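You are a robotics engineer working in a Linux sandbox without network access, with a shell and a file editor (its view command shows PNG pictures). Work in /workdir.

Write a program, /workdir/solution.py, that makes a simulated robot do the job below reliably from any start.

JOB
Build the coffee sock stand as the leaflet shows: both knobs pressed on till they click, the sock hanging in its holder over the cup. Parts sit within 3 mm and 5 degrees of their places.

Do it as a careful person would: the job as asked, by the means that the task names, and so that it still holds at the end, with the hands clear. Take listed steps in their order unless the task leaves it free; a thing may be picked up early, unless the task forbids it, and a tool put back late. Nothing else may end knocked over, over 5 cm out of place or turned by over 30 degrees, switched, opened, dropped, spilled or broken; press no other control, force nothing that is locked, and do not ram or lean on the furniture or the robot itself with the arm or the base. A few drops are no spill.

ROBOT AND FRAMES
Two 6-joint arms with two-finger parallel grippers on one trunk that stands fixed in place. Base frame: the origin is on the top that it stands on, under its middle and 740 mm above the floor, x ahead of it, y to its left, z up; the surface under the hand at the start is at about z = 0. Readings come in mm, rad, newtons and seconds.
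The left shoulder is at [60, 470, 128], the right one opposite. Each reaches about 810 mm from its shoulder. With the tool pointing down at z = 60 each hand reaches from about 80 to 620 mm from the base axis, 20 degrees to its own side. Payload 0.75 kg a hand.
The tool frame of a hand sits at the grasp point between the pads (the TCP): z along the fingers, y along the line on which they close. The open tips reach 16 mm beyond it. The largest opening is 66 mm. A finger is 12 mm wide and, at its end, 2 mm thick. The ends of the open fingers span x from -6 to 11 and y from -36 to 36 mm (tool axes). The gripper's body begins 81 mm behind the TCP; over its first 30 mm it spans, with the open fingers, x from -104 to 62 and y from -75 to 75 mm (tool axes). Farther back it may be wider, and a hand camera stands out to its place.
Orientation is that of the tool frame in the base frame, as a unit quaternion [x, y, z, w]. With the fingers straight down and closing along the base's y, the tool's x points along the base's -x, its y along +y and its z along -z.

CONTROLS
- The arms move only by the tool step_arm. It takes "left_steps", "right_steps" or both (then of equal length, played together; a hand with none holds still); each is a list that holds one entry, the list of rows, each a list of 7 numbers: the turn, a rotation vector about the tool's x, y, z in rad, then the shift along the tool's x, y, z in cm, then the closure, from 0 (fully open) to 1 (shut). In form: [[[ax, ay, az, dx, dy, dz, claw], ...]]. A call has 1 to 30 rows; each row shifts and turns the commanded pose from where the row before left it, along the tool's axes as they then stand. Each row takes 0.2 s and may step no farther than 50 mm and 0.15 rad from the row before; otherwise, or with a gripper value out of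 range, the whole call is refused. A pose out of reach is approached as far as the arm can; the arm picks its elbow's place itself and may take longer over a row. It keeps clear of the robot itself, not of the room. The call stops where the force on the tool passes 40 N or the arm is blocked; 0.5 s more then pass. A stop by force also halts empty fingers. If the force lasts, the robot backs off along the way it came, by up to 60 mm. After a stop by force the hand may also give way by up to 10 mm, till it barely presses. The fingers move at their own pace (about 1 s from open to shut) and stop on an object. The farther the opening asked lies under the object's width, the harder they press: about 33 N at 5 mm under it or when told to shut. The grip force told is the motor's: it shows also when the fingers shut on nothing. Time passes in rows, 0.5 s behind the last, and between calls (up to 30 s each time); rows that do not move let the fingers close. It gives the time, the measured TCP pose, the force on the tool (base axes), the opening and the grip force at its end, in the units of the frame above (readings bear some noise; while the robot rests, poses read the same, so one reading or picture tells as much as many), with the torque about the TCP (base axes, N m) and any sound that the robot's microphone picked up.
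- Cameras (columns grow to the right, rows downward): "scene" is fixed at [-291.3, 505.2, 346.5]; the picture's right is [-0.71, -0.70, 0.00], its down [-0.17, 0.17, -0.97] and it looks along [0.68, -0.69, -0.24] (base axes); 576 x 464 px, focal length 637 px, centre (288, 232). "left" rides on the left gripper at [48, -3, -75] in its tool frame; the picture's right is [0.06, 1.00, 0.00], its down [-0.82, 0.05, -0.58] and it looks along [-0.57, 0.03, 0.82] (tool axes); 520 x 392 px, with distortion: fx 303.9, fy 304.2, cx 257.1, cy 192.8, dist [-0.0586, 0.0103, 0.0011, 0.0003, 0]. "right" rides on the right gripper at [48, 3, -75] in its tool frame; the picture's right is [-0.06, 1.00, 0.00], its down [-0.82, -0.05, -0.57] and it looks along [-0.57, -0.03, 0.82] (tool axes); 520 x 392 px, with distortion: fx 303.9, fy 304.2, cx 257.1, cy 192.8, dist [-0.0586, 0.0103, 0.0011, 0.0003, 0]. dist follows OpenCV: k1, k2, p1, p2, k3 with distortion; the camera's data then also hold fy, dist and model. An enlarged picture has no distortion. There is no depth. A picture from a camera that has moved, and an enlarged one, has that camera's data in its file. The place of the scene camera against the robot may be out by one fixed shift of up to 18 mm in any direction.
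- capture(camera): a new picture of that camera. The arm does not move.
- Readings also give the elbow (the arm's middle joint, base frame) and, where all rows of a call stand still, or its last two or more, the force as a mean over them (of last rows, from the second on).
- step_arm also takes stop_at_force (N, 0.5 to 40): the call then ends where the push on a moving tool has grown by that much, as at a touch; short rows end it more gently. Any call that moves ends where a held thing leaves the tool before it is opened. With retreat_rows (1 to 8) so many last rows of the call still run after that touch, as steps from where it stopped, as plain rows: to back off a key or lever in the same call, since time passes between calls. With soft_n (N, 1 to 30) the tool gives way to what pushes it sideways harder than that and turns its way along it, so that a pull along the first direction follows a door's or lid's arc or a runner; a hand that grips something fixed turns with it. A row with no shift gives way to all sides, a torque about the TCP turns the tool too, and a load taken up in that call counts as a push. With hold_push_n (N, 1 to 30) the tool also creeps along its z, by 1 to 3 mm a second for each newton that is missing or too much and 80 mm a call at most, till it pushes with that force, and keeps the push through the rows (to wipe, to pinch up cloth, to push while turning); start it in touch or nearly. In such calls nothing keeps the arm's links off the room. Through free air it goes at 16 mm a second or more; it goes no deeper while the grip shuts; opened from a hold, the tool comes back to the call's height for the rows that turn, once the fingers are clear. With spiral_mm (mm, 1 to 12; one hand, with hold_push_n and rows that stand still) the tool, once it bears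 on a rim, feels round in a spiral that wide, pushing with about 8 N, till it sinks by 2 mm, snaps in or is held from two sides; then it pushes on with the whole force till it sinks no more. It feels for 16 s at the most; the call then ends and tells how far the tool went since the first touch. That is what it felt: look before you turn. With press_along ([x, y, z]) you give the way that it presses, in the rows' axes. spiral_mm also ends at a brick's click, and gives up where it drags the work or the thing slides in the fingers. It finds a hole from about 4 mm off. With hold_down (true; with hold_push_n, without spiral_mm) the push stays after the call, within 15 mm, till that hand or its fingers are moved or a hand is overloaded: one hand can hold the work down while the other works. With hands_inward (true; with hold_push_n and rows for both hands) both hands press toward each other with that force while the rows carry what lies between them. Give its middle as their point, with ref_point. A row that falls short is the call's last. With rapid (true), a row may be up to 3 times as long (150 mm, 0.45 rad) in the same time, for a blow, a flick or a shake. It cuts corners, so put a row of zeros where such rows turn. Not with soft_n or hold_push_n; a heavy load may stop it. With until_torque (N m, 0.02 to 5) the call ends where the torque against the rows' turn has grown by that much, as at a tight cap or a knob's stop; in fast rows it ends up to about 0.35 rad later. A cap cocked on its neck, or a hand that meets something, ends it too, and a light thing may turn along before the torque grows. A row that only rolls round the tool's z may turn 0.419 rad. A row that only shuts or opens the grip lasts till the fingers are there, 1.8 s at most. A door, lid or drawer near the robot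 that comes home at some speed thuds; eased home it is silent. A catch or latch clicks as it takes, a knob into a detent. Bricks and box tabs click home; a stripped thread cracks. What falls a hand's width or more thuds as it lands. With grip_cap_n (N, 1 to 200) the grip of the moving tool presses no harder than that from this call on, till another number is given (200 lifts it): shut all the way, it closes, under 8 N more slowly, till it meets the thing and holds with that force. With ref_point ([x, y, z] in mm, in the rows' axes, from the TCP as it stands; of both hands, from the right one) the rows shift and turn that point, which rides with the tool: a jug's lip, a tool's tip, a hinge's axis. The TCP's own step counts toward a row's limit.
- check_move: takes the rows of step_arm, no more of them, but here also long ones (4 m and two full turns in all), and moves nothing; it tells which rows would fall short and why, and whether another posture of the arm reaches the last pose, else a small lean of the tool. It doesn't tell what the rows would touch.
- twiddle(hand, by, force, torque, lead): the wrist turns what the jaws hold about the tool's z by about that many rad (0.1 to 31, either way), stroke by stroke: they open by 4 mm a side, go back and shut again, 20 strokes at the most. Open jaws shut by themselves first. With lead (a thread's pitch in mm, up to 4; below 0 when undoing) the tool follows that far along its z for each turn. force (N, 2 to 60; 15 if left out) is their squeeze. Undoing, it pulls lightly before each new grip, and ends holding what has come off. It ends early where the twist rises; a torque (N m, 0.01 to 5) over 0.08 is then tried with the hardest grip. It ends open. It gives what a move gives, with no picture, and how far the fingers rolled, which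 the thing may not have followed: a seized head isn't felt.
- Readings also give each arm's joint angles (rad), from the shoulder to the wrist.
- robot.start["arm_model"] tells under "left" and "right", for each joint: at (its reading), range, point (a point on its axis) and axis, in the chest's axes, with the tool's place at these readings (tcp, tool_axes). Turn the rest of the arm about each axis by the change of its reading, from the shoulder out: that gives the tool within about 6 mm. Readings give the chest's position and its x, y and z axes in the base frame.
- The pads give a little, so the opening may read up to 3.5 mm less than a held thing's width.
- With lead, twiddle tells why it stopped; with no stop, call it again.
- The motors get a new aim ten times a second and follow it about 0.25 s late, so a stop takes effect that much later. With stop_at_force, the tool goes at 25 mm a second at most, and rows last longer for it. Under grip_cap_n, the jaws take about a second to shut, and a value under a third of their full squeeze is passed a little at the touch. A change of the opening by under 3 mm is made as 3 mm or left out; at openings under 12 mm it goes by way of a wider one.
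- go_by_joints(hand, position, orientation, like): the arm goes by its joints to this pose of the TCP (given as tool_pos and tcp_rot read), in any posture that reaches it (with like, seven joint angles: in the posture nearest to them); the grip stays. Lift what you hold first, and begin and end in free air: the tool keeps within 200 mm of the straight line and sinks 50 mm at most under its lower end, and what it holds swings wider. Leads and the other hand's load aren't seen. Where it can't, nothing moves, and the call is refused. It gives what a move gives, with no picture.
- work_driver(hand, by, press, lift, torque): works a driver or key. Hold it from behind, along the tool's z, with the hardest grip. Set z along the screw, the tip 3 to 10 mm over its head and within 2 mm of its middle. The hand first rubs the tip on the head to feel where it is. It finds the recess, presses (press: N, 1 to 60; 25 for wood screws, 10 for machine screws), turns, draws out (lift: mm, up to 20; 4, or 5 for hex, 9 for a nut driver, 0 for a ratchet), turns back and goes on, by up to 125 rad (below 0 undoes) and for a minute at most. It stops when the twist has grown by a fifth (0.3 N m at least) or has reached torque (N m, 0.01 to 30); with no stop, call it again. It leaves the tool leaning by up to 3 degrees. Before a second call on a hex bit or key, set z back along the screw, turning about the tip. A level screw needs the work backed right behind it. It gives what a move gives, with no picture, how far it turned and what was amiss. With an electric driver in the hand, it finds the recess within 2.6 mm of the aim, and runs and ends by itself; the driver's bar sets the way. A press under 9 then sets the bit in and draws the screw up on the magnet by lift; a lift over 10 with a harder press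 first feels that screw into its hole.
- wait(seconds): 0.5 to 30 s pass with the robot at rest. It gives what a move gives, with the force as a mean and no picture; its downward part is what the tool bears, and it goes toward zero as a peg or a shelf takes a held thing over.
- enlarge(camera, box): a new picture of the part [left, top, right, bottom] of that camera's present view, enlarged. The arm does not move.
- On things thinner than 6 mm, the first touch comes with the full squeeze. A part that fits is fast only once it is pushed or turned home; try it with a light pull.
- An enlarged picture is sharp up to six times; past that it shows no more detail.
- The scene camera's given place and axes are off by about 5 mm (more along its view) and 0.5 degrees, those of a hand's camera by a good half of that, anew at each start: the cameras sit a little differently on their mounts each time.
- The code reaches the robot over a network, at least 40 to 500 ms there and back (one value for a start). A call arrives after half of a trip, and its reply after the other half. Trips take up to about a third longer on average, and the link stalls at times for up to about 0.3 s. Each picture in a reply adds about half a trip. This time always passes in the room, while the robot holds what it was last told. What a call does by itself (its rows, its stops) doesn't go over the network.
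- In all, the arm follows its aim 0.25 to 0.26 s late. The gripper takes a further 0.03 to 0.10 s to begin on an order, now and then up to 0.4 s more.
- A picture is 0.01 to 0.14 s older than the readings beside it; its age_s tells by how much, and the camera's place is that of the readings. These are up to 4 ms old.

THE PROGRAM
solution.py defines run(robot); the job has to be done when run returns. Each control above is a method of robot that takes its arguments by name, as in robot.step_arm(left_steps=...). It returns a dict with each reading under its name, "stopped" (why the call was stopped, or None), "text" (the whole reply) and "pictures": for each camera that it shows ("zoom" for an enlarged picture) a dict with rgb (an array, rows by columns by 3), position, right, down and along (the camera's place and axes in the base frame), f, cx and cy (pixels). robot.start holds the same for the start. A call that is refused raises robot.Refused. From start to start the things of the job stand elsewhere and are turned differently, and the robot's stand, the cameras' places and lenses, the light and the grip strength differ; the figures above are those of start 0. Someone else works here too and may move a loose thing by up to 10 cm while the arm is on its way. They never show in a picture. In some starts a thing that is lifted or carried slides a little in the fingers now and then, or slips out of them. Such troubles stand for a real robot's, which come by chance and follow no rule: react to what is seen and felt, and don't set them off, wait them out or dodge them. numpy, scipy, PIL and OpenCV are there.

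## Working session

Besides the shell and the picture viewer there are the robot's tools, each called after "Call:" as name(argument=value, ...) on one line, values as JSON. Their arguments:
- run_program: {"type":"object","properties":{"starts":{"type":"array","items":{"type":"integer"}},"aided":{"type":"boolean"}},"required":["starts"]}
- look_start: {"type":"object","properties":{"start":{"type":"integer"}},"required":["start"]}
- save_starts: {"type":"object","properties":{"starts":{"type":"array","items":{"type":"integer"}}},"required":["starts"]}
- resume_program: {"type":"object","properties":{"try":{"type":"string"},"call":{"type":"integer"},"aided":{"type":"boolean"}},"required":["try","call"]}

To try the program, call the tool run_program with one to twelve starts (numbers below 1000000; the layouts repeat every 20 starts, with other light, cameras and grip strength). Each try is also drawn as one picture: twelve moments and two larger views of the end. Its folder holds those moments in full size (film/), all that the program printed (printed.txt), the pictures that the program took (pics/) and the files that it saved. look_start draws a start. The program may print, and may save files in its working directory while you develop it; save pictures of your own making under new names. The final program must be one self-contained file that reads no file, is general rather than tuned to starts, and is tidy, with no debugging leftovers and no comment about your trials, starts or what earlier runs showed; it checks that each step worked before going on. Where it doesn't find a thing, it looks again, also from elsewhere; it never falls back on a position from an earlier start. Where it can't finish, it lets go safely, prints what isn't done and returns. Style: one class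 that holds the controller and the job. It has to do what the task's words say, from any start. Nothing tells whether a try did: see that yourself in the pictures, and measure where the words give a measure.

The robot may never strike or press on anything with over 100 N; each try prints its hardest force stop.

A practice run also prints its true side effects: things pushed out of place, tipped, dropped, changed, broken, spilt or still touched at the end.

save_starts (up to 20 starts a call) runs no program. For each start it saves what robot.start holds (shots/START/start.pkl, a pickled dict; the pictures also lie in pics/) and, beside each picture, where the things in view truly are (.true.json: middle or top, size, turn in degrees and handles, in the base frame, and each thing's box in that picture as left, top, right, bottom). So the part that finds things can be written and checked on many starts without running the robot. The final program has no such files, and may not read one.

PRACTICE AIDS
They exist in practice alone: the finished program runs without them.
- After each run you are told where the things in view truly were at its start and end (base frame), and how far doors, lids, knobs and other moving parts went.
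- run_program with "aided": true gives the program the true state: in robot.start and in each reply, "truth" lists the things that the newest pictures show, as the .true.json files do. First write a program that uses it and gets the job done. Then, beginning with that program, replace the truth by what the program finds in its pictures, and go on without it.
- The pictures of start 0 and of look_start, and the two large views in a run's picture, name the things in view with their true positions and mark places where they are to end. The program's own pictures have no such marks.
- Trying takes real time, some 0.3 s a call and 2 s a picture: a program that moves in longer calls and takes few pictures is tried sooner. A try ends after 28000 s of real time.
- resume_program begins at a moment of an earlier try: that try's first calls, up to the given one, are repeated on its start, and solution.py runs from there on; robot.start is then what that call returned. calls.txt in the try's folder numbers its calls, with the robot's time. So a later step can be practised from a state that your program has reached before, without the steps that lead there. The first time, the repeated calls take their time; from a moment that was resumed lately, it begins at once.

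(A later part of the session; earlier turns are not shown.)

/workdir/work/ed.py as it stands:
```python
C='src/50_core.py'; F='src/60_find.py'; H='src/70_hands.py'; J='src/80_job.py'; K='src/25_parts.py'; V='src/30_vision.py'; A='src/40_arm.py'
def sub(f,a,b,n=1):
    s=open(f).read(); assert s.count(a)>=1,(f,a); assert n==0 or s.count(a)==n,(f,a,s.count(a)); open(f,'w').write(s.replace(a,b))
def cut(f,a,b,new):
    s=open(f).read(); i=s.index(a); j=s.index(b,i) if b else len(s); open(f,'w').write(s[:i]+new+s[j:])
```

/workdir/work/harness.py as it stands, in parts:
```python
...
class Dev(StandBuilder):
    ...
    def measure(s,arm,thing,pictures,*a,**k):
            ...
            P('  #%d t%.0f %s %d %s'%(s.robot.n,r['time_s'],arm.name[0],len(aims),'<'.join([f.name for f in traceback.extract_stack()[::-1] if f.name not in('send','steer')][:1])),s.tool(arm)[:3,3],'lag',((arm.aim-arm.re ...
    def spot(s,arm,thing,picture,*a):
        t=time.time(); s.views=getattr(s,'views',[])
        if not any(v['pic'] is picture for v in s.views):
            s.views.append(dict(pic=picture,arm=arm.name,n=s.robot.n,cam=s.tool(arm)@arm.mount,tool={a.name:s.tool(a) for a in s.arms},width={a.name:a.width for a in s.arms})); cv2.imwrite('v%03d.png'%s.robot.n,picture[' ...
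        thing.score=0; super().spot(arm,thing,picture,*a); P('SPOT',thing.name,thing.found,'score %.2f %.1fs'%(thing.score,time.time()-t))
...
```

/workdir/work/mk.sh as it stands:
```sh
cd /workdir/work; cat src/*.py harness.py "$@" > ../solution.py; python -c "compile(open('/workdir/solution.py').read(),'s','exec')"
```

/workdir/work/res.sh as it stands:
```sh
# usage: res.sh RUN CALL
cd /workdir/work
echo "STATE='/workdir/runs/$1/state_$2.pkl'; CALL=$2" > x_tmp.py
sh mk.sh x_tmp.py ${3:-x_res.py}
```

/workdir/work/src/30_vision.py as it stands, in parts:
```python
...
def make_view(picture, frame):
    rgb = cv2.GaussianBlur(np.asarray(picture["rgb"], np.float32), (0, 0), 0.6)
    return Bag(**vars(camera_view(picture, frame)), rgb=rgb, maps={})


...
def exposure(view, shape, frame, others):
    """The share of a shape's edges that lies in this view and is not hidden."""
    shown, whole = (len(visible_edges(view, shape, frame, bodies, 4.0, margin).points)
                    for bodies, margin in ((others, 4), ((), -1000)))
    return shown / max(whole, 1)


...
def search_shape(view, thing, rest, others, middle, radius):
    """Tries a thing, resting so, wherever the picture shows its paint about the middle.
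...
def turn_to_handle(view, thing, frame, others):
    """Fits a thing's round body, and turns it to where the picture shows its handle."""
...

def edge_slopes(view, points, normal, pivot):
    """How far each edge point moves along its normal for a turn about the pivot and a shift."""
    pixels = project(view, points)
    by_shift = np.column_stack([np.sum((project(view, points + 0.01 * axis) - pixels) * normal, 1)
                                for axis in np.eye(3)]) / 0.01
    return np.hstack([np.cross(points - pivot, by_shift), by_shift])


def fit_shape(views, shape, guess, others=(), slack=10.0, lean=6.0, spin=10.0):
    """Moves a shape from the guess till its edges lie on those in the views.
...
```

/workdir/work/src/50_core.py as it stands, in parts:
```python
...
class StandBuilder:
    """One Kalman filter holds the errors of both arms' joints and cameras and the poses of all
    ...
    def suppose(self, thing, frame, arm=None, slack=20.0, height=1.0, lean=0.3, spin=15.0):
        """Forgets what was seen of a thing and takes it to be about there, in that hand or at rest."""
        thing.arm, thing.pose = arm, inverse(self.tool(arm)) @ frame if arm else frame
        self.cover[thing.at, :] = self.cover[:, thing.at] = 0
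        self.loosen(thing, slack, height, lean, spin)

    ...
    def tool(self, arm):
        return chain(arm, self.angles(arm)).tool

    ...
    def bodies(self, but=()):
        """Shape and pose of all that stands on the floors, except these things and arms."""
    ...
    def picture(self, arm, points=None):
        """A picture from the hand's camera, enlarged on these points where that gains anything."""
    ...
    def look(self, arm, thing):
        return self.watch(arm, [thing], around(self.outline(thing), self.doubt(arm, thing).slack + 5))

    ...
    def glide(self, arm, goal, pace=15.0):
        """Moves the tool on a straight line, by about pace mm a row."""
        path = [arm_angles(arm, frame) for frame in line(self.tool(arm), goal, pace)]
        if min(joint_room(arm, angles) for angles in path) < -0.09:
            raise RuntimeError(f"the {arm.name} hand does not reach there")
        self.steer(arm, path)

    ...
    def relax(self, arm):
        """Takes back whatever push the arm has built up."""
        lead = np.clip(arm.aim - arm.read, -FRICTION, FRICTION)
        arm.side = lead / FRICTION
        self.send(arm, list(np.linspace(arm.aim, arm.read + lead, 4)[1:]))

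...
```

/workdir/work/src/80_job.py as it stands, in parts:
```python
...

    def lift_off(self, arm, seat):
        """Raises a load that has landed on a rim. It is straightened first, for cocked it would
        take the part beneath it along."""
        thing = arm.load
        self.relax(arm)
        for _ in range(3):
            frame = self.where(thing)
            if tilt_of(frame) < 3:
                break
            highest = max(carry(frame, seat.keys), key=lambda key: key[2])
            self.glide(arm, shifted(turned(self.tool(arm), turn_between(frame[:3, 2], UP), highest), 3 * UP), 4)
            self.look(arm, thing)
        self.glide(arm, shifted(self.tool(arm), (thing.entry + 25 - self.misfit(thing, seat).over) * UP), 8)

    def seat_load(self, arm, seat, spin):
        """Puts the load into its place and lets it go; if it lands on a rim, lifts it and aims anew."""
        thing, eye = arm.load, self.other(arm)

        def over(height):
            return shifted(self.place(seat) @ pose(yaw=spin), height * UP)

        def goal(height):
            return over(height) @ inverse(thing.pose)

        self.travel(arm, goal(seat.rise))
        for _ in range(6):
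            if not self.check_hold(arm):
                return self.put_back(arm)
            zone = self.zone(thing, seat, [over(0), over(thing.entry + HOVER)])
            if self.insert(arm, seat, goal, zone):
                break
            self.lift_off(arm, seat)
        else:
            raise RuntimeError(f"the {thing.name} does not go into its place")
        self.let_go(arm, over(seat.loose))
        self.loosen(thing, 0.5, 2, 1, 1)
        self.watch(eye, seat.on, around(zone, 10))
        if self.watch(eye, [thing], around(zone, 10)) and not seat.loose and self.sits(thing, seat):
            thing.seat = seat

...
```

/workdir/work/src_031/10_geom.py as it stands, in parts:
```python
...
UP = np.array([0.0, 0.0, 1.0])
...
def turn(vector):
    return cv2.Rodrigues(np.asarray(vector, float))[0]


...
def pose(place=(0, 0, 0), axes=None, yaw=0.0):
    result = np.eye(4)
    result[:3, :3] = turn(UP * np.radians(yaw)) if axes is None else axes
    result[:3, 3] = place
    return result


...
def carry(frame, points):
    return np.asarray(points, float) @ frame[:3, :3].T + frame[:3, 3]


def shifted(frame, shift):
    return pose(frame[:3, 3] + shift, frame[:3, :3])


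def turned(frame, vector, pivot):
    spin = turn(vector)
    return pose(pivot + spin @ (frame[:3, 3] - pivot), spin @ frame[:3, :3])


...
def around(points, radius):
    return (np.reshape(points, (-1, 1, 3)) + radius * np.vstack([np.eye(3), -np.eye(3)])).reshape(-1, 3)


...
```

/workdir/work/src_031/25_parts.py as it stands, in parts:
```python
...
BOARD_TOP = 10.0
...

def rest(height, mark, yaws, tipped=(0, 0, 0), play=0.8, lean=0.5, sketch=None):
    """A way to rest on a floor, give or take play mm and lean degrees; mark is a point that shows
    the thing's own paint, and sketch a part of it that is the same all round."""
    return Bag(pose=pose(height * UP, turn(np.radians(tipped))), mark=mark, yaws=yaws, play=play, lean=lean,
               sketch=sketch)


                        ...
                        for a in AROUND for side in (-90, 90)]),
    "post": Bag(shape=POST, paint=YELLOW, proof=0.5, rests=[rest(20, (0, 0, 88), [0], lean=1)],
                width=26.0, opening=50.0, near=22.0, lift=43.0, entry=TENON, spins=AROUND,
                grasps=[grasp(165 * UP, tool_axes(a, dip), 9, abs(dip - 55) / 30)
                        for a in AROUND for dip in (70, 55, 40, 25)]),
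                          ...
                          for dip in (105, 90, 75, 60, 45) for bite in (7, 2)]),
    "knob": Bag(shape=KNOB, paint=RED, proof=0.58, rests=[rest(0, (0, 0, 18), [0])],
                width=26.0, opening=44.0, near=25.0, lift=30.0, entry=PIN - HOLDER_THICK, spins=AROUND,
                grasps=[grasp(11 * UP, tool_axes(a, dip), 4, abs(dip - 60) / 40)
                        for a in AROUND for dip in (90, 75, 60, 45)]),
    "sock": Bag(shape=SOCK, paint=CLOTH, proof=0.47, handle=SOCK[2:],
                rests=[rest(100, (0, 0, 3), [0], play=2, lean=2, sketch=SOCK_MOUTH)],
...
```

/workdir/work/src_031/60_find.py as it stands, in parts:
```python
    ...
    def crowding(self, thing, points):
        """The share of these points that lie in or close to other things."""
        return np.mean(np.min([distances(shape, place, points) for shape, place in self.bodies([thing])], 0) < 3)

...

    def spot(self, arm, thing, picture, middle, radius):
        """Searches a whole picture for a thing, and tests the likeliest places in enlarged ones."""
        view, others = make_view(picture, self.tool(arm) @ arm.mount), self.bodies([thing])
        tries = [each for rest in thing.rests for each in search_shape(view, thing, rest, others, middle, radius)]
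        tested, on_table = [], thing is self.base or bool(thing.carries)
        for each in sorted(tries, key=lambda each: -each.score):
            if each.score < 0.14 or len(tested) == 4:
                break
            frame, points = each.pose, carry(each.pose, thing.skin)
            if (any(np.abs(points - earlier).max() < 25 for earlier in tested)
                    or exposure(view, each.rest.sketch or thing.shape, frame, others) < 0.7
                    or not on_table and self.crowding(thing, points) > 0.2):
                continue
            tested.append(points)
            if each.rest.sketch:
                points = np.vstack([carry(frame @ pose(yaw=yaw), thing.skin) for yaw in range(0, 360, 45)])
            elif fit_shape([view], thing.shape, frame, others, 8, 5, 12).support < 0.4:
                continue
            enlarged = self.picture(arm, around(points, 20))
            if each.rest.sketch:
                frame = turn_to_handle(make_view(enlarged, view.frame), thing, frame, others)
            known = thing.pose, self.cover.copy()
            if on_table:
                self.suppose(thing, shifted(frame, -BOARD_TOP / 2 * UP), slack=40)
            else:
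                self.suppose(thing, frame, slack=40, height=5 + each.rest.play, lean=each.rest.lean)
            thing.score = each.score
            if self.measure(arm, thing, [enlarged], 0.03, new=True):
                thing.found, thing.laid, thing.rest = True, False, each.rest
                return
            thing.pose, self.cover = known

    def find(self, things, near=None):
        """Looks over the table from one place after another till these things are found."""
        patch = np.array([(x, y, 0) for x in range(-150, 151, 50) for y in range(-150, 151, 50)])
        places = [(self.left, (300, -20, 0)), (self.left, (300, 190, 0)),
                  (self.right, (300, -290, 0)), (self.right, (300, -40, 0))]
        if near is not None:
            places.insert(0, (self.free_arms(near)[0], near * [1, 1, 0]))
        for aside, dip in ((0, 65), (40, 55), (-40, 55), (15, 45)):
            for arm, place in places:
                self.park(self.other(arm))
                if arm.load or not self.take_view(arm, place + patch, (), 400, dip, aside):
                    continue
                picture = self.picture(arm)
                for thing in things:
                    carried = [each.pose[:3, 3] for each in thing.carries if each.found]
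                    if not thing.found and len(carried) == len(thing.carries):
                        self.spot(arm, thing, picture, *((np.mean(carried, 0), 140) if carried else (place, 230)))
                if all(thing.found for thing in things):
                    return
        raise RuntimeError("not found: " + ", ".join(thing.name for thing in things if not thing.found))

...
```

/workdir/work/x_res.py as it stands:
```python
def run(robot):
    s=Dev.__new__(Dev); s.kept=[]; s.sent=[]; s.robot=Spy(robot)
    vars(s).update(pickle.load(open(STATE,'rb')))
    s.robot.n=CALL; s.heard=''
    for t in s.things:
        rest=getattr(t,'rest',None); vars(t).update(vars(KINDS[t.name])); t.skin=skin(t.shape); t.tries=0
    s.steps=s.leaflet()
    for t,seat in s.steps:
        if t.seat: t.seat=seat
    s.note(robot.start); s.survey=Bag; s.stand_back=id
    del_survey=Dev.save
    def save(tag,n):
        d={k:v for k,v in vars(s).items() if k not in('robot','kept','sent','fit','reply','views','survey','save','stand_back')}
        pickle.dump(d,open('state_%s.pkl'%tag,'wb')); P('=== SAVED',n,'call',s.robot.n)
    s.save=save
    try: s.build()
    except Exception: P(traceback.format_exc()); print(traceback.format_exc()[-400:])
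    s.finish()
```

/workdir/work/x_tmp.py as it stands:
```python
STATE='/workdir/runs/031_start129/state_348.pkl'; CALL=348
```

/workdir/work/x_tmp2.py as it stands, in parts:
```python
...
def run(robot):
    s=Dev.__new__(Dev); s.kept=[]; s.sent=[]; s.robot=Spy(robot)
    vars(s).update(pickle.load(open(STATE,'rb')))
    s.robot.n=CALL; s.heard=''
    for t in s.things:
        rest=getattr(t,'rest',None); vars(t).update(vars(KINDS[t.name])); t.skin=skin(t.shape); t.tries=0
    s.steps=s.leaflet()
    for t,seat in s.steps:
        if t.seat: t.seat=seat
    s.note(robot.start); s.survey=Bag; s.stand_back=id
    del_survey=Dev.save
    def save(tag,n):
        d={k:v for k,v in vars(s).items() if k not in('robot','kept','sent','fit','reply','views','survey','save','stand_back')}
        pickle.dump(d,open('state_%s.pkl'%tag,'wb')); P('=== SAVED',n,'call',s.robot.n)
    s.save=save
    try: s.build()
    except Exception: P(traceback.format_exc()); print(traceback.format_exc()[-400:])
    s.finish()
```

```bash
cd /workdir/work; grep -E "ROUND|RESULT|MISFIT holder|TROUBLE|post.*T\([0-9-]+ [0-9-]+ (12[2-9]|13)|r [0-9]+ (glide|relax)|R holder" ../runs/032_start129/log.txt | cut -c1-150 | sed "s/'//g"
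```

```text
#351 R holder ok s0.96 n429 sl14 su1 [ 0.1 -0.3 -0.4] [-1.4  3.7  0.3] -> (308.7 -315.2 19.4) y100.8 t0.2 T(306 -313 26 -80 0)
MISFIT holder {beside: 250.2, over: -184.7, lean: 0.2, spin: 83.2} [ -12.8 -188.4 -184.8  158.3 -290.4 -184.7]
MISFIT holder {beside: 250.2, over: -184.7, lean: 0.2, spin: 83.2} [ -12.8 -188.4 -184.8  158.3 -290.4 -184.7]
#355 R holder ok s0.92 n347 sl8 su2 [ 0.4 -0.3 -0.3] [ 0.1  2.4 -0.4] -> (308.6 -314.2 19.6) y100.8 t0.2 T(306 -313 26 -80 0)
  #356 t481 r 4 glide [ 274.6 -338.    59. ] lag [-8 19  0 -8  5  2] F [-1  1  4] w 33.9   
#357 R holder ok s0.93 n335 sl4 su1 [ 0.  -0.  -0.2] [-0.2  0.3 -0.8] -> (308.5 -314.1 19.4) y100.8 t0.2 T(306 -313 26 -80 0)
  #359 t484 r 6 glide [ 279.5 -342.6   37.5] lag [ -3  17   7 -12  -2  12] F [0 1 4] w 33.9   
  #362 t488 r 3 relax [ 279.7 -344.1   33.4] lag [-1  9  5 -5 -2  6] F [2 2 7] w 14.4   
  #363 t490 r 5 glide [ 277.9 -344.7   60.7] lag [ -1 -16  -8  -3   3  -2] F [ 1 -1 -7] w 14.4   
#364 R holder ok s0.83 n202 sl8 su0 [ 0.4 -0.2 -0.5] [ 0.4 -0.6  0.1] -> (306.8 -315.4 46.4) y100.1 t0.4 T(304 -314 53 -80 0)
#367 R holder ok s0.91 n220 sl3 su0 [-0.1  0.1  0.1] [ 0.   0.1 -0.1] -> (232.9 -77.7 255.8) y-162.3 t0.3 T(232 -76 262 17 1)
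ROUND 0
  #373 t506 r 3 glide [270.6 -99.7 261.2] lag [-10  11   5   8  -7 -10] F [0 2 4] w 14.4   
#374 R holder ok s0.90 n244 sl3 su0 [0.3 0.1 0.2] [ 0.   0.1 -0.1] -> (237.3 -75.8 246.4) y-160.6 t0.3 T(237 -74 251 19 0)
MISFIT holder {beside: 1.4, over: 25.5, lean: 5.5, spin: 2.4} [-141.6  -49.6   25.5  141.9   46.9   13. ]
RESULT False
  #391 t528 r 3 relax [ 270.9 -100.1  237. ] lag [ 0  9 -3  2  2 -1] F [2 4 5] w 14.6   
  #392 t530 r 9 glide [270.4 -99.9 240.3] lag [  1 -23   4   2  -7   2] F [6 9 4] w 14.6   
#393 R holder ok s0.84 n173 sl4 su14 [ 0.2  2.3 -0.6] [0.7 0.6 1.5] -> (237.7 -76.1 226.9) y-160.7 t1.9 T(237 -74 233 19 3)
MISFIT holder {beside: 1.8, over: 25.2, lean: 1.9, spin: 1.8} [-140.5  -47.5   25.2  144.    47.4   20.3]
  #394 t532 r 5 glide [ 269.4 -100.4  264.7] lag [  1   1 -14   3   5  -1] F [-3 -5 -6] w 14.6   
#395 R holder ok s0.87 n191 sl3 su2 [-0.9 -0.3  0.4] [ 0.1 -0.4 -0.2] -> (236.5 -77.0 251.4) y-160.2 t1.9 T(235 -75 257 19 2)
ROUND 1
  #400 t539 r 3 glide [268.5 -96.5 258.4] lag [  0 -24   6   3  -7   5] F [ 5 10  4] w 14.6   
#401 R holder ok s0.85 n221 sl2 su1 [-0.3 -0.2  0.3] [ 0.1 -0.1 -0.1] -> (235.9 -72.7 244.2) y-160.6 t0.3 T(235 -71 250 19 1)
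#423 R holder FAIL s0.85 n215 sl4 su244 [ 7.7 -4.2  1.7] [-0.1 -0.3  0.8] -> (234.8 -71.7 222.1) y-160.1 t2.5 T(234 -71 229 20 6)
#423 R holder FAIL s0.85 n216 sl6 su30 [ 7.7 -4.2  1.7] [-0.1 -0.3  0.8] -> (234.8 -71.7 222.1) y-160.1 t2.5 T(234 -71 229 20 6)
#423 R holder ok s0.85 n216 sl19 su2 [ 7.7 -4.2  1.7] [-0.1 -0.3  0.8] -> (234.7 -72.0 222.9) y-158.7 t6.5 T(234 -71 229 20 6)
MISFIT holder {beside: 4.3, over: 26.0, lean: 6.5, spin: 3.8} [-142.3  -45.6   11.3  139.8   53.9   26. ]
RESULT False
  #424 t567 r 3 relax [267.5 -94.6 236.5] lag [-2  9 -4  1  2  4] F [1 3 5] w 14.5   
  #425 t570 r 10 glide [266.6 -94.3 244.3] lag [ -4  11 -15   2   6  -2] F [-5 -8 -6] w 14.5   
#426 R holder ok s0.82 n208 sl3 su5 [ 0.  -1.2 -0. ] [-0.1  0.1 -0.4] -> (232.7 -72.9 230.8) y-158.3 t0.4 T(232 -71 237 21 1)
MISFIT holder {beside: 4.5, over: 27.0, lean: 0.4, spin: 4.2} [-144.4  -47.2   26.2  138.    53.5   27. ]
  #427 t571 r 4 glide [267.1 -95.1 266.6] lag [ -2  13 -20   3   9  -6] F [-5 -8 -8] w 14.5   
#428 R holder ok s0.81 n207 sl3 su1 [ 0.4 -0.5 -0. ] [-0.  -0.  -0.3] -> (233.5 -73.6 253.0) y-158.6 t0.7 T(233 -72 259 21 1)
ROUND 2
  #432 t579 r 5 glide [268.2 -97.  258.7] lag [ -4 -11   1   3   1   4] F [3 6 4] w 14.5   
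#433 R holder ok s0.86 n236 sl2 su1 [-0.2 -0.4 -0.1] [-0.   0.  -0.1] -> (236.7 -72.3 245.3) y-164.2 t0.5 T(236 -70 251 15 1)
MISFIT holder {beside: 4.8, over: 25.5, lean: 6.6, spin: 2.5} [-143.9  -37.    25.5  143.5   46.5   12.3]
RESULT False
  #452 t606 r 3 relax [268.3 -95.8 235.4] lag [-2  9 -2  7  1 -3] F [-2 -6  0] w 14.6   
  #453 t609 r 10 glide [267.8 -93.8 237.9] lag [ -1 -27   8   3  -7  -3] F [5 9 5] w 14.7   
#454 R holder FAIL s0.77 n148 sl4 su32 [-1.4  3.  -0.9] [0.7 0.7 0.6] -> (236.6 -69.0 225.4) y-165.2 t0.8 T(237 -65 231 13 4)
#454 R holder ok s0.79 n152 sl6 su5 [-1.4  3.  -0.9] [0.7 0.7 0.6] -> (237.1 -68.4 226.2) y-166.1 t3.8 T(237 -65 231 13 4)
  #455 t611 r 6 glide [267.  -94.3 245.3] lag [ -3 -27   3   8  -5  -3] F [6 8 4] w 14.6   
#456 R holder ok s0.88 n176 sl3 su3 [-1.  -0.9  0.1] [ 0.3  0.  -0.8] -> (237.1 -68.7 232.0) y-165.9 t1.0 T(236 -66 237 14 2)
MISFIT holder {beside: 7.5, over: 28.5, lean: 1.0, spin: 3.4} [-143.1  -33.4   27.2  145.4   48.2   28.5]
  #457 t613 r 4 glide [265.9 -95.1 266.8] lag [ -3  -2 -17   7   8  -9] F [-3 -6 -5] w 14.5   
#458 R holder FAIL s0.85 n188 sl3 su33 [-2.6 -2.8  0.3] [ 0.2 -0.3 -1.9] -> (235.8 -69.5 253.7) y-165.6 t0.8 T(235 -67 257 14 5)
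#458 R holder ok s0.84 n186 sl6 su5 [-2.6 -2.8  0.3] [ 0.2 -0.2 -1.9] -> (236.1 -69.7 251.7) y-165.3 t4.1 T(235 -67 257 14 5)
ROUND 3
  #462 t621 r 4 glide [ 268.2 -101.7  256.7] lag [ -6 -28   5   6  -3  -3] F [ 4 10  4] w 14.4   
#463 R holder ok s0.85 n225 sl3 su0 [-0.2 -0.2 -0.1] [-0.1 -0.1 -0. ] -> (236.9 -76.4 244.4) y-164.2 t0.1 T(236 -74 250 15 1)
#483 R holder FAIL s0.79 n184 sl4 su253 [ 8.5 -4.4  1. ] [-0.4  0.2  1.7] -> (237.2 -77.0 220.3) y-164.2 t4.0 T(236 -75 229 16 6)
#483 R holder FAIL s0.47 n99 sl6 su-1 [0. 0. 0.] [0. 0. 0.] -> (237.2 -77.0 220.3) y-164.2 t4.0 T(236 -75 229 16 6)
#483 R holder ok s0.78 n181 sl19 su3 [ 8.5 -4.4  1. ] [-0.4  0.2  1.7] -> (236.9 -76.8 222.0) y-163.5 t6.3 T(236 -75 229 16 6)
MISFIT holder {beside: 1.1, over: 25.2, lean: 6.3, spin: 0.9} [-142.2  -44.5   10.5  144.    43.    25.2]
RESULT False
  #484 t648 r 3 relax [ 268.4 -101.7  234. ] lag [-2  9  0  3  1 -6] F [-1 -4  0] w 14.4   
  #485 t651 r 10 glide [267.  -99.7 240.8] lag [-11   8 -14  11   9 -10] F [-2 -4 -3] w 14.4   
#486 R holder ok s0.79 n188 sl3 su8 [ 0.5 -1.2  0.1] [-0.1 -0.1 -0.4] -> (234.5 -76.1 228.8) y-163.1 t0.9 T(234 -74 236 16 1)
MISFIT holder {beside: 1.5, over: 25.8, lean: 0.9, spin: 0.6} [-144.8  -44.3   23.6  141.8   44.3   25.8]
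  #487 t653 r 5 glide [ 267.2 -100.4  265.8] lag [ -9   9 -12   8   5  -5] F [-5 -9 -6] w 14.4   
#488 R holder ok s0.77 n187 sl3 su2 [ 0.3 -0.7  0. ] [-0.1 -0.1 -0.1] -> (234.6 -76.9 253.8) y-162.9 t1.2 T(234 -75 260 17 1)
ROUND 4
  #493 t660 r 3 glide [271.  -99.9 258. ] lag [-8  9  7  5 -3 -4] F [0 2 4] w 14.4   
#494 R holder ok s0.79 n191 sl2 su1 [-0.1 -0.4 -0. ] [-0.  -0.1 -0.1] -> (237.2 -77.9 246.7) y-160.3 t0.4 T(237 -76 253 19 1)
MISFIT holder {beside: 1.7, over: 25.9, lean: 5.9, spin: 2.1} [-140.9  -48.9   25.9  142.9   46.1   12.9]
RESULT False
  #511 t685 r 3 relax [270.7 -99.  233.4] lag [-2  7 -5  3 -2 -2] F [ 0 -2  3] w 14.4   
  #512 t688 r 10 glide [270.3 -96.7 236.1] lag [ -1 -28   4  -2  -4   4] F [6 9 4] w 14.5   
#513 R holder ok s0.78 n149 sl4 su18 [-1.3  2.4 -1.2] [0.4 1.  1.2] -> (237.4 -74.2 224.9) y-161.1 t2.1 T(237 -71 232 18 4)
MISFIT holder {beside: 2.3, over: 23.1, lean: 2.1, spin: 1.4} [-141.1  -44.9   23.1  143.9   48.6   18.6]
  #514 t690 r 5 glide [269.1 -98.3 265.2] lag [ -4   1 -16   3   6  -7] F [-4 -6 -6] w 14.5   
#515 R holder ok s0.78 n158 sl3 su2 [-0.8  0.4  0.1] [-0.2 -0.1  0.7] -> (236.0 -75.8 253.8) y-161.2 t2.1 T(236 -74 260 19 3)
  #520 t698 r 3 glide [270.2 -97.1 253.9] lag [ -3 -29   6   4  -3   3] F [ 5 10  5] w 14.4   
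#521 R holder ok s0.80 n184 sl3 su0 [-0.5 -0.1  0.1] [-0.1 -0.1  0.2] -> (237.8 -73.5 242.5) y-162.6 t0.3 T(237 -72 248 17 1)
MISFIT holder {beside: 2.1, over: 16.0, lean: 4.4, spin: 0.1} [-142.2  -42.9   16.   144.1   46.7   13.8]
MISFIT holder {beside: 2.1, over: 16.0, lean: 4.4, spin: 0.1} [-142.2  -42.9   16.   144.1   46.7   13.8]
MISFIT holder {beside: 2.1, over: 16.0, lean: 4.4, spin: 0.1} [-142.2  -42.9   16.   144.1   46.7   13.8]
  #537 t720 r 7 glide [268.8 -97.2 215.4] lag [ -8 -16   8   8  -4  -5] F [5 9 8] w 14.4   
MISFIT holder {beside: 2.5, over: 1.2, lean: 0.3, spin: 0.2} [-142.7  -42.2    1.2  143.7   47.2    0.5]
#541 R holder ok s0.75 n131 sl5 su11 [ 3.   0.8 -0.7] [0.2 0.6 2.7] -> (237.4 -73.6 204.2) y-163.0 t0.6 T(237 -71 212 16 3)
MISFIT holder {beside: 2.9, over: 0.4, lean: 0.6, spin: 0.4} [-141.8  -42.     0.1  144.7   46.9    0.4]
  #542 t726 r 3 relax [269.5 -97.7 213.8] lag [-2 11  1  3  3 -4] F [-1 -3  3] w 14.2   
  #544 t731 r 8 glide [257.4 -99.5 263.6] lag [ -1 -24 -10   1   4  -6] F [ 0  0 -5] w 34.2   
MISFIT holder {beside: 0.2, over: 1.3, lean: 0.1, spin: 0.1} [-142.9  -45.     1.   143.2   45.2    1.3]
MISFIT holder {beside: 0.2, over: 1.3, lean: 0.1, spin: 0.1} [-142.9  -45.     1.   143.2   45.2    1.3]
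```

```bash
cd /workdir/work; python - <<'E'
from ed import *
cut(J,'    def lift_off(','    def seat_load(','''    def lift_off(self, arm, seat, goal):
        """Raises a load that has landed on a rim. It is straightened first, for cocked it would
        take the part beneath it along."""
        thing = arm.load
        self.relax(arm)
        for _ in range(3):
            misfit = self.misfit(thing, seat)
            if misfit.lean < 3 or misfit.beside > 8:
                break
            self.glide(arm, goal(misfit.over + 3), 4)
            self.look(arm, thing)
        self.glide(arm, shifted(self.tool(arm), (thing.entry + 25 - self.misfit(thing, seat).over) * UP), 8)

''')
sub(J,"self.lift_off(arm, seat)","self.lift_off(arm, seat, goal)")
sub(K,'''def rest(height, mark, yaws, tipped=(0, 0, 0), play=0.8, lean=0.5, sketch=None):
    """A way to rest on a floor, give or take play mm and lean degrees; mark is a point that shows
    the thing's own paint, and sketch a part of it that is the same all round."""
    return Bag(pose=pose(height * UP, turn(np.radians(tipped))), mark=mark, yaws=yaws, play=play, lean=lean,
               sketch=sketch)''','''def rest(height, mark, yaws, tipped=0, play=0.8, lean=0.5, sketch=None, twins=(0,)):
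    """A way to rest on a floor, give or take play mm and lean degrees; mark is a point that shows
    the thing's own paint, sketch a part of it that is the same all round, and twins are the turns
    that only a close look tells apart."""
    return Bag(pose=pose(height * UP, turn([0, np.radians(tipped), 0])), mark=mark, yaws=yaws, play=play, lean=lean,
               sketch=sketch, twins=twins)''')
sub(K,'''proof=0.5, rests=[rest(20, (0, 0, 88), [0], lean=1)],''','''proof=0.5,
                rests=[rest(20, (0, 0, 88), [0], lean=1),
                       rest(18, (0, 0, 88), range(0, 180, 6), tipped=90, play=10, lean=8, twins=(0, 180))],''')
sub(K,'''proof=0.58, rests=[rest(0, (0, 0, 18), [0])],''','''proof=0.58,
                rests=[rest(0, (0, 0, 18), [0]), rest(13, (0, 0, 13), [0, 90], tipped=90, twins=range(0, 360, 30))],''')
sub(K,"for dip in (90, 75, 60, 45)]),\n    \"sock\"","for dip in (90, 75, 60, 45, 30)]),\n    \"sock\"")
sub(V,'''def edge_slopes(''','''def likeliest_twin(view, shape, frame, rest, others):
    """The fit that is borne out best among those of a shape's like-looking turns."""
    mark = carry(frame, rest.mark)
    fits = [fit_shape([view], shape, turned(frame, np.radians(yaw) * UP, mark), others, 6, rest.lean + 2, 10)
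            for yaw in rest.twins]
    return max(fits, key=lambda fit: fit.support)


def edge_slopes(''')
cut(F,'    def spot(','    def find(','''    def spot(self, arm, thing, picture, middle, radius):
        """Searches a whole picture for a thing, and tests the likeliest places in enlarged ones.
        Only a thing that was once in a hand may lie tipped over."""
        view, others = make_view(picture, self.tool(arm) @ arm.mount), self.bodies([thing])
        rests = thing.rests[:1] if thing.home is None else thing.rests
        tries = [each for rest in rests for each in search_shape(view, thing, rest, others, middle, radius)]
        tested, on_table = [], thing is self.base or bool(thing.carries)
        for each in sorted(tries, key=lambda each: -each.score):
            if each.score < 0.14 or len(tested) == 4:
                break
            frame, points = each.pose, carry(each.pose, thing.skin)
            if (any(np.abs(points - earlier).max() < 25 for earlier in tested)
                    or exposure(view, each.rest.sketch or thing.shape, frame, others) < 0.7
                    or not on_table and self.crowding(thing, points) > 0.2):
                continue
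            tested.append(points)
            if each.rest.sketch:
                points = np.vstack([carry(frame @ pose(yaw=yaw), thing.skin) for yaw in range(0, 360, 45)])
            elif fit_shape([view], thing.shape, frame, others, 8, 5, 12).support < 0.4:
                continue
            enlarged = self.picture(arm, around(points, 20))
            if each.rest.sketch:
                frame = turn_to_handle(make_view(enlarged, view.frame), thing, frame, others)
            elif len(each.rest.twins) > 1:
                frame = likeliest_twin(make_view(enlarged, view.frame), thing.shape, frame, each.rest, others).pose
            known = thing.pose, self.cover.copy()
            if on_table:
                self.suppose(thing, shifted(frame, -BOARD_TOP / 2 * UP), slack=40)
            else:
                self.suppose(thing, frame, slack=40, height=5 + each.rest.play, lean=each.rest.lean)
            thing.score = each.score
            if self.measure(arm, thing, [enlarged], 0.03, new=True):
                thing.found, thing.laid, thing.rest = True, False, each.rest
                return
            thing.pose, self.cover = known

''')
E
cat > x_e3.py <<'E'
_install=StandBuilder.install
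def install(self,thing,seat):
    if thing.name==STOP: raise KeyError('end')
    _install(self,thing,seat)
StandBuilder.install=install
E
sed -i "s/except Exception: P(traceback.format_exc()); print(traceback.format_exc()\[-400:\])/except KeyError as e: P(traceback.format_exc()); print('KeyError',e)\n    except Exception: P(traceback.format_exc()); print(traceback.format_exc()[-400:])/" x_res.py
(echo "STOP='holder'"; cat x_e3.py x_res.py) > x_tmp2.py; sh res.sh 031_start129 536 x_tmp2.py; tail -45 ../runs/031_start129/log.txt | cut -c1-150 | head -30
```

```text
    self.attempt(self.check_stand)
    ~~~~~~~~~~~~^^^^^^^^^^^^^^^^^^
  File "solution.py", line 1946, in attempt
    return super().attempt(wrapped,*a)
           ~~~~~~~~~~~~~~~^^^^^^^^^^^^
  File "solution.py", line 1811, in attempt
    step(*details)
    ~~~~^^^^^^^^^^
  File "solution.py", line 1943, in wrapped
    try: step(*a)
         ~~~~^^^^
  File "solution.py", line 1783, in check_stand
    covered = any(each is thing for other in parts for each in other.seat.on)
  File "solution.py", line 1783, in <genexpr>
    covered = any(each is thing for other in parts for each in other.seat.on)
                                                               ^^^^^^^^^^^^^
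AttributeError: 'NoneType' object has no attribute 'on'

=== SAVED 3 call 536
  #538 t754 r 20 travel [ 290.4 -350.6   67. ] lag [ 0 11 13 -8 -5 14] F [0 1 4] w 14.2   
#539 R holder ok s0.81 n160 sl3 su0 [-0.2 -0.  -0. ] [ 0.   0.1 -0.3] -> (309.3 -314.0 51.4) y100.7 t0.5 T(306 -313 58 -79 0)
  #540 t755 r 2 glide [ 289.7 -350.1   65.2] lag [  4  10  14 -10  -6  13] F [1 0 3] w 14.2   
  #541 t758 r 8 glide [ 289.8 -350.3   40.5] lag [-2 10 13 -1 -6  2] F [ 0 -1  3] w 14.2   
  #542 t759 r 4 sink [ 287.5 -351.3   35.4] lag [-3 15 11 -4 -6 -7] F [-1  1  4] w 14.2   
  #543 t760 r 4 sink [ 287.8 -351.4   34.5] lag [-3 22 10 -1 -2 -7] F [0 1 8] w 14.2   
  #544 t762 r 4 sink [ 287.8 -351.4   34.5] lag [-3 28 10 -1 -2 -7] F [-4 -2 13] w 14.2   
  #545 t763 r 4 sink [ 287.6 -351.5   34. ] lag [-3 32 10 -1 -2 -3] F [-5  0 17] w 14.2   
  #546 t764 r 3 relax [ 287.6 -351.5   34. ] lag [-2  9  5 -1 -2  2] F [-4 -2  7] w 14.3   
  #547 t768 r 7 set_width [ 287.4 -351.5   34. ] lag [-4  9  5  1 -4 -1] F [ 0 -3 -1] w 34.3   
  #548 t770 r 8 glide [ 273.8 -343.2   90.1] lag [  3 -18  -2   1   2  -1] F [ 2 -1 -5] w 34.3   
```

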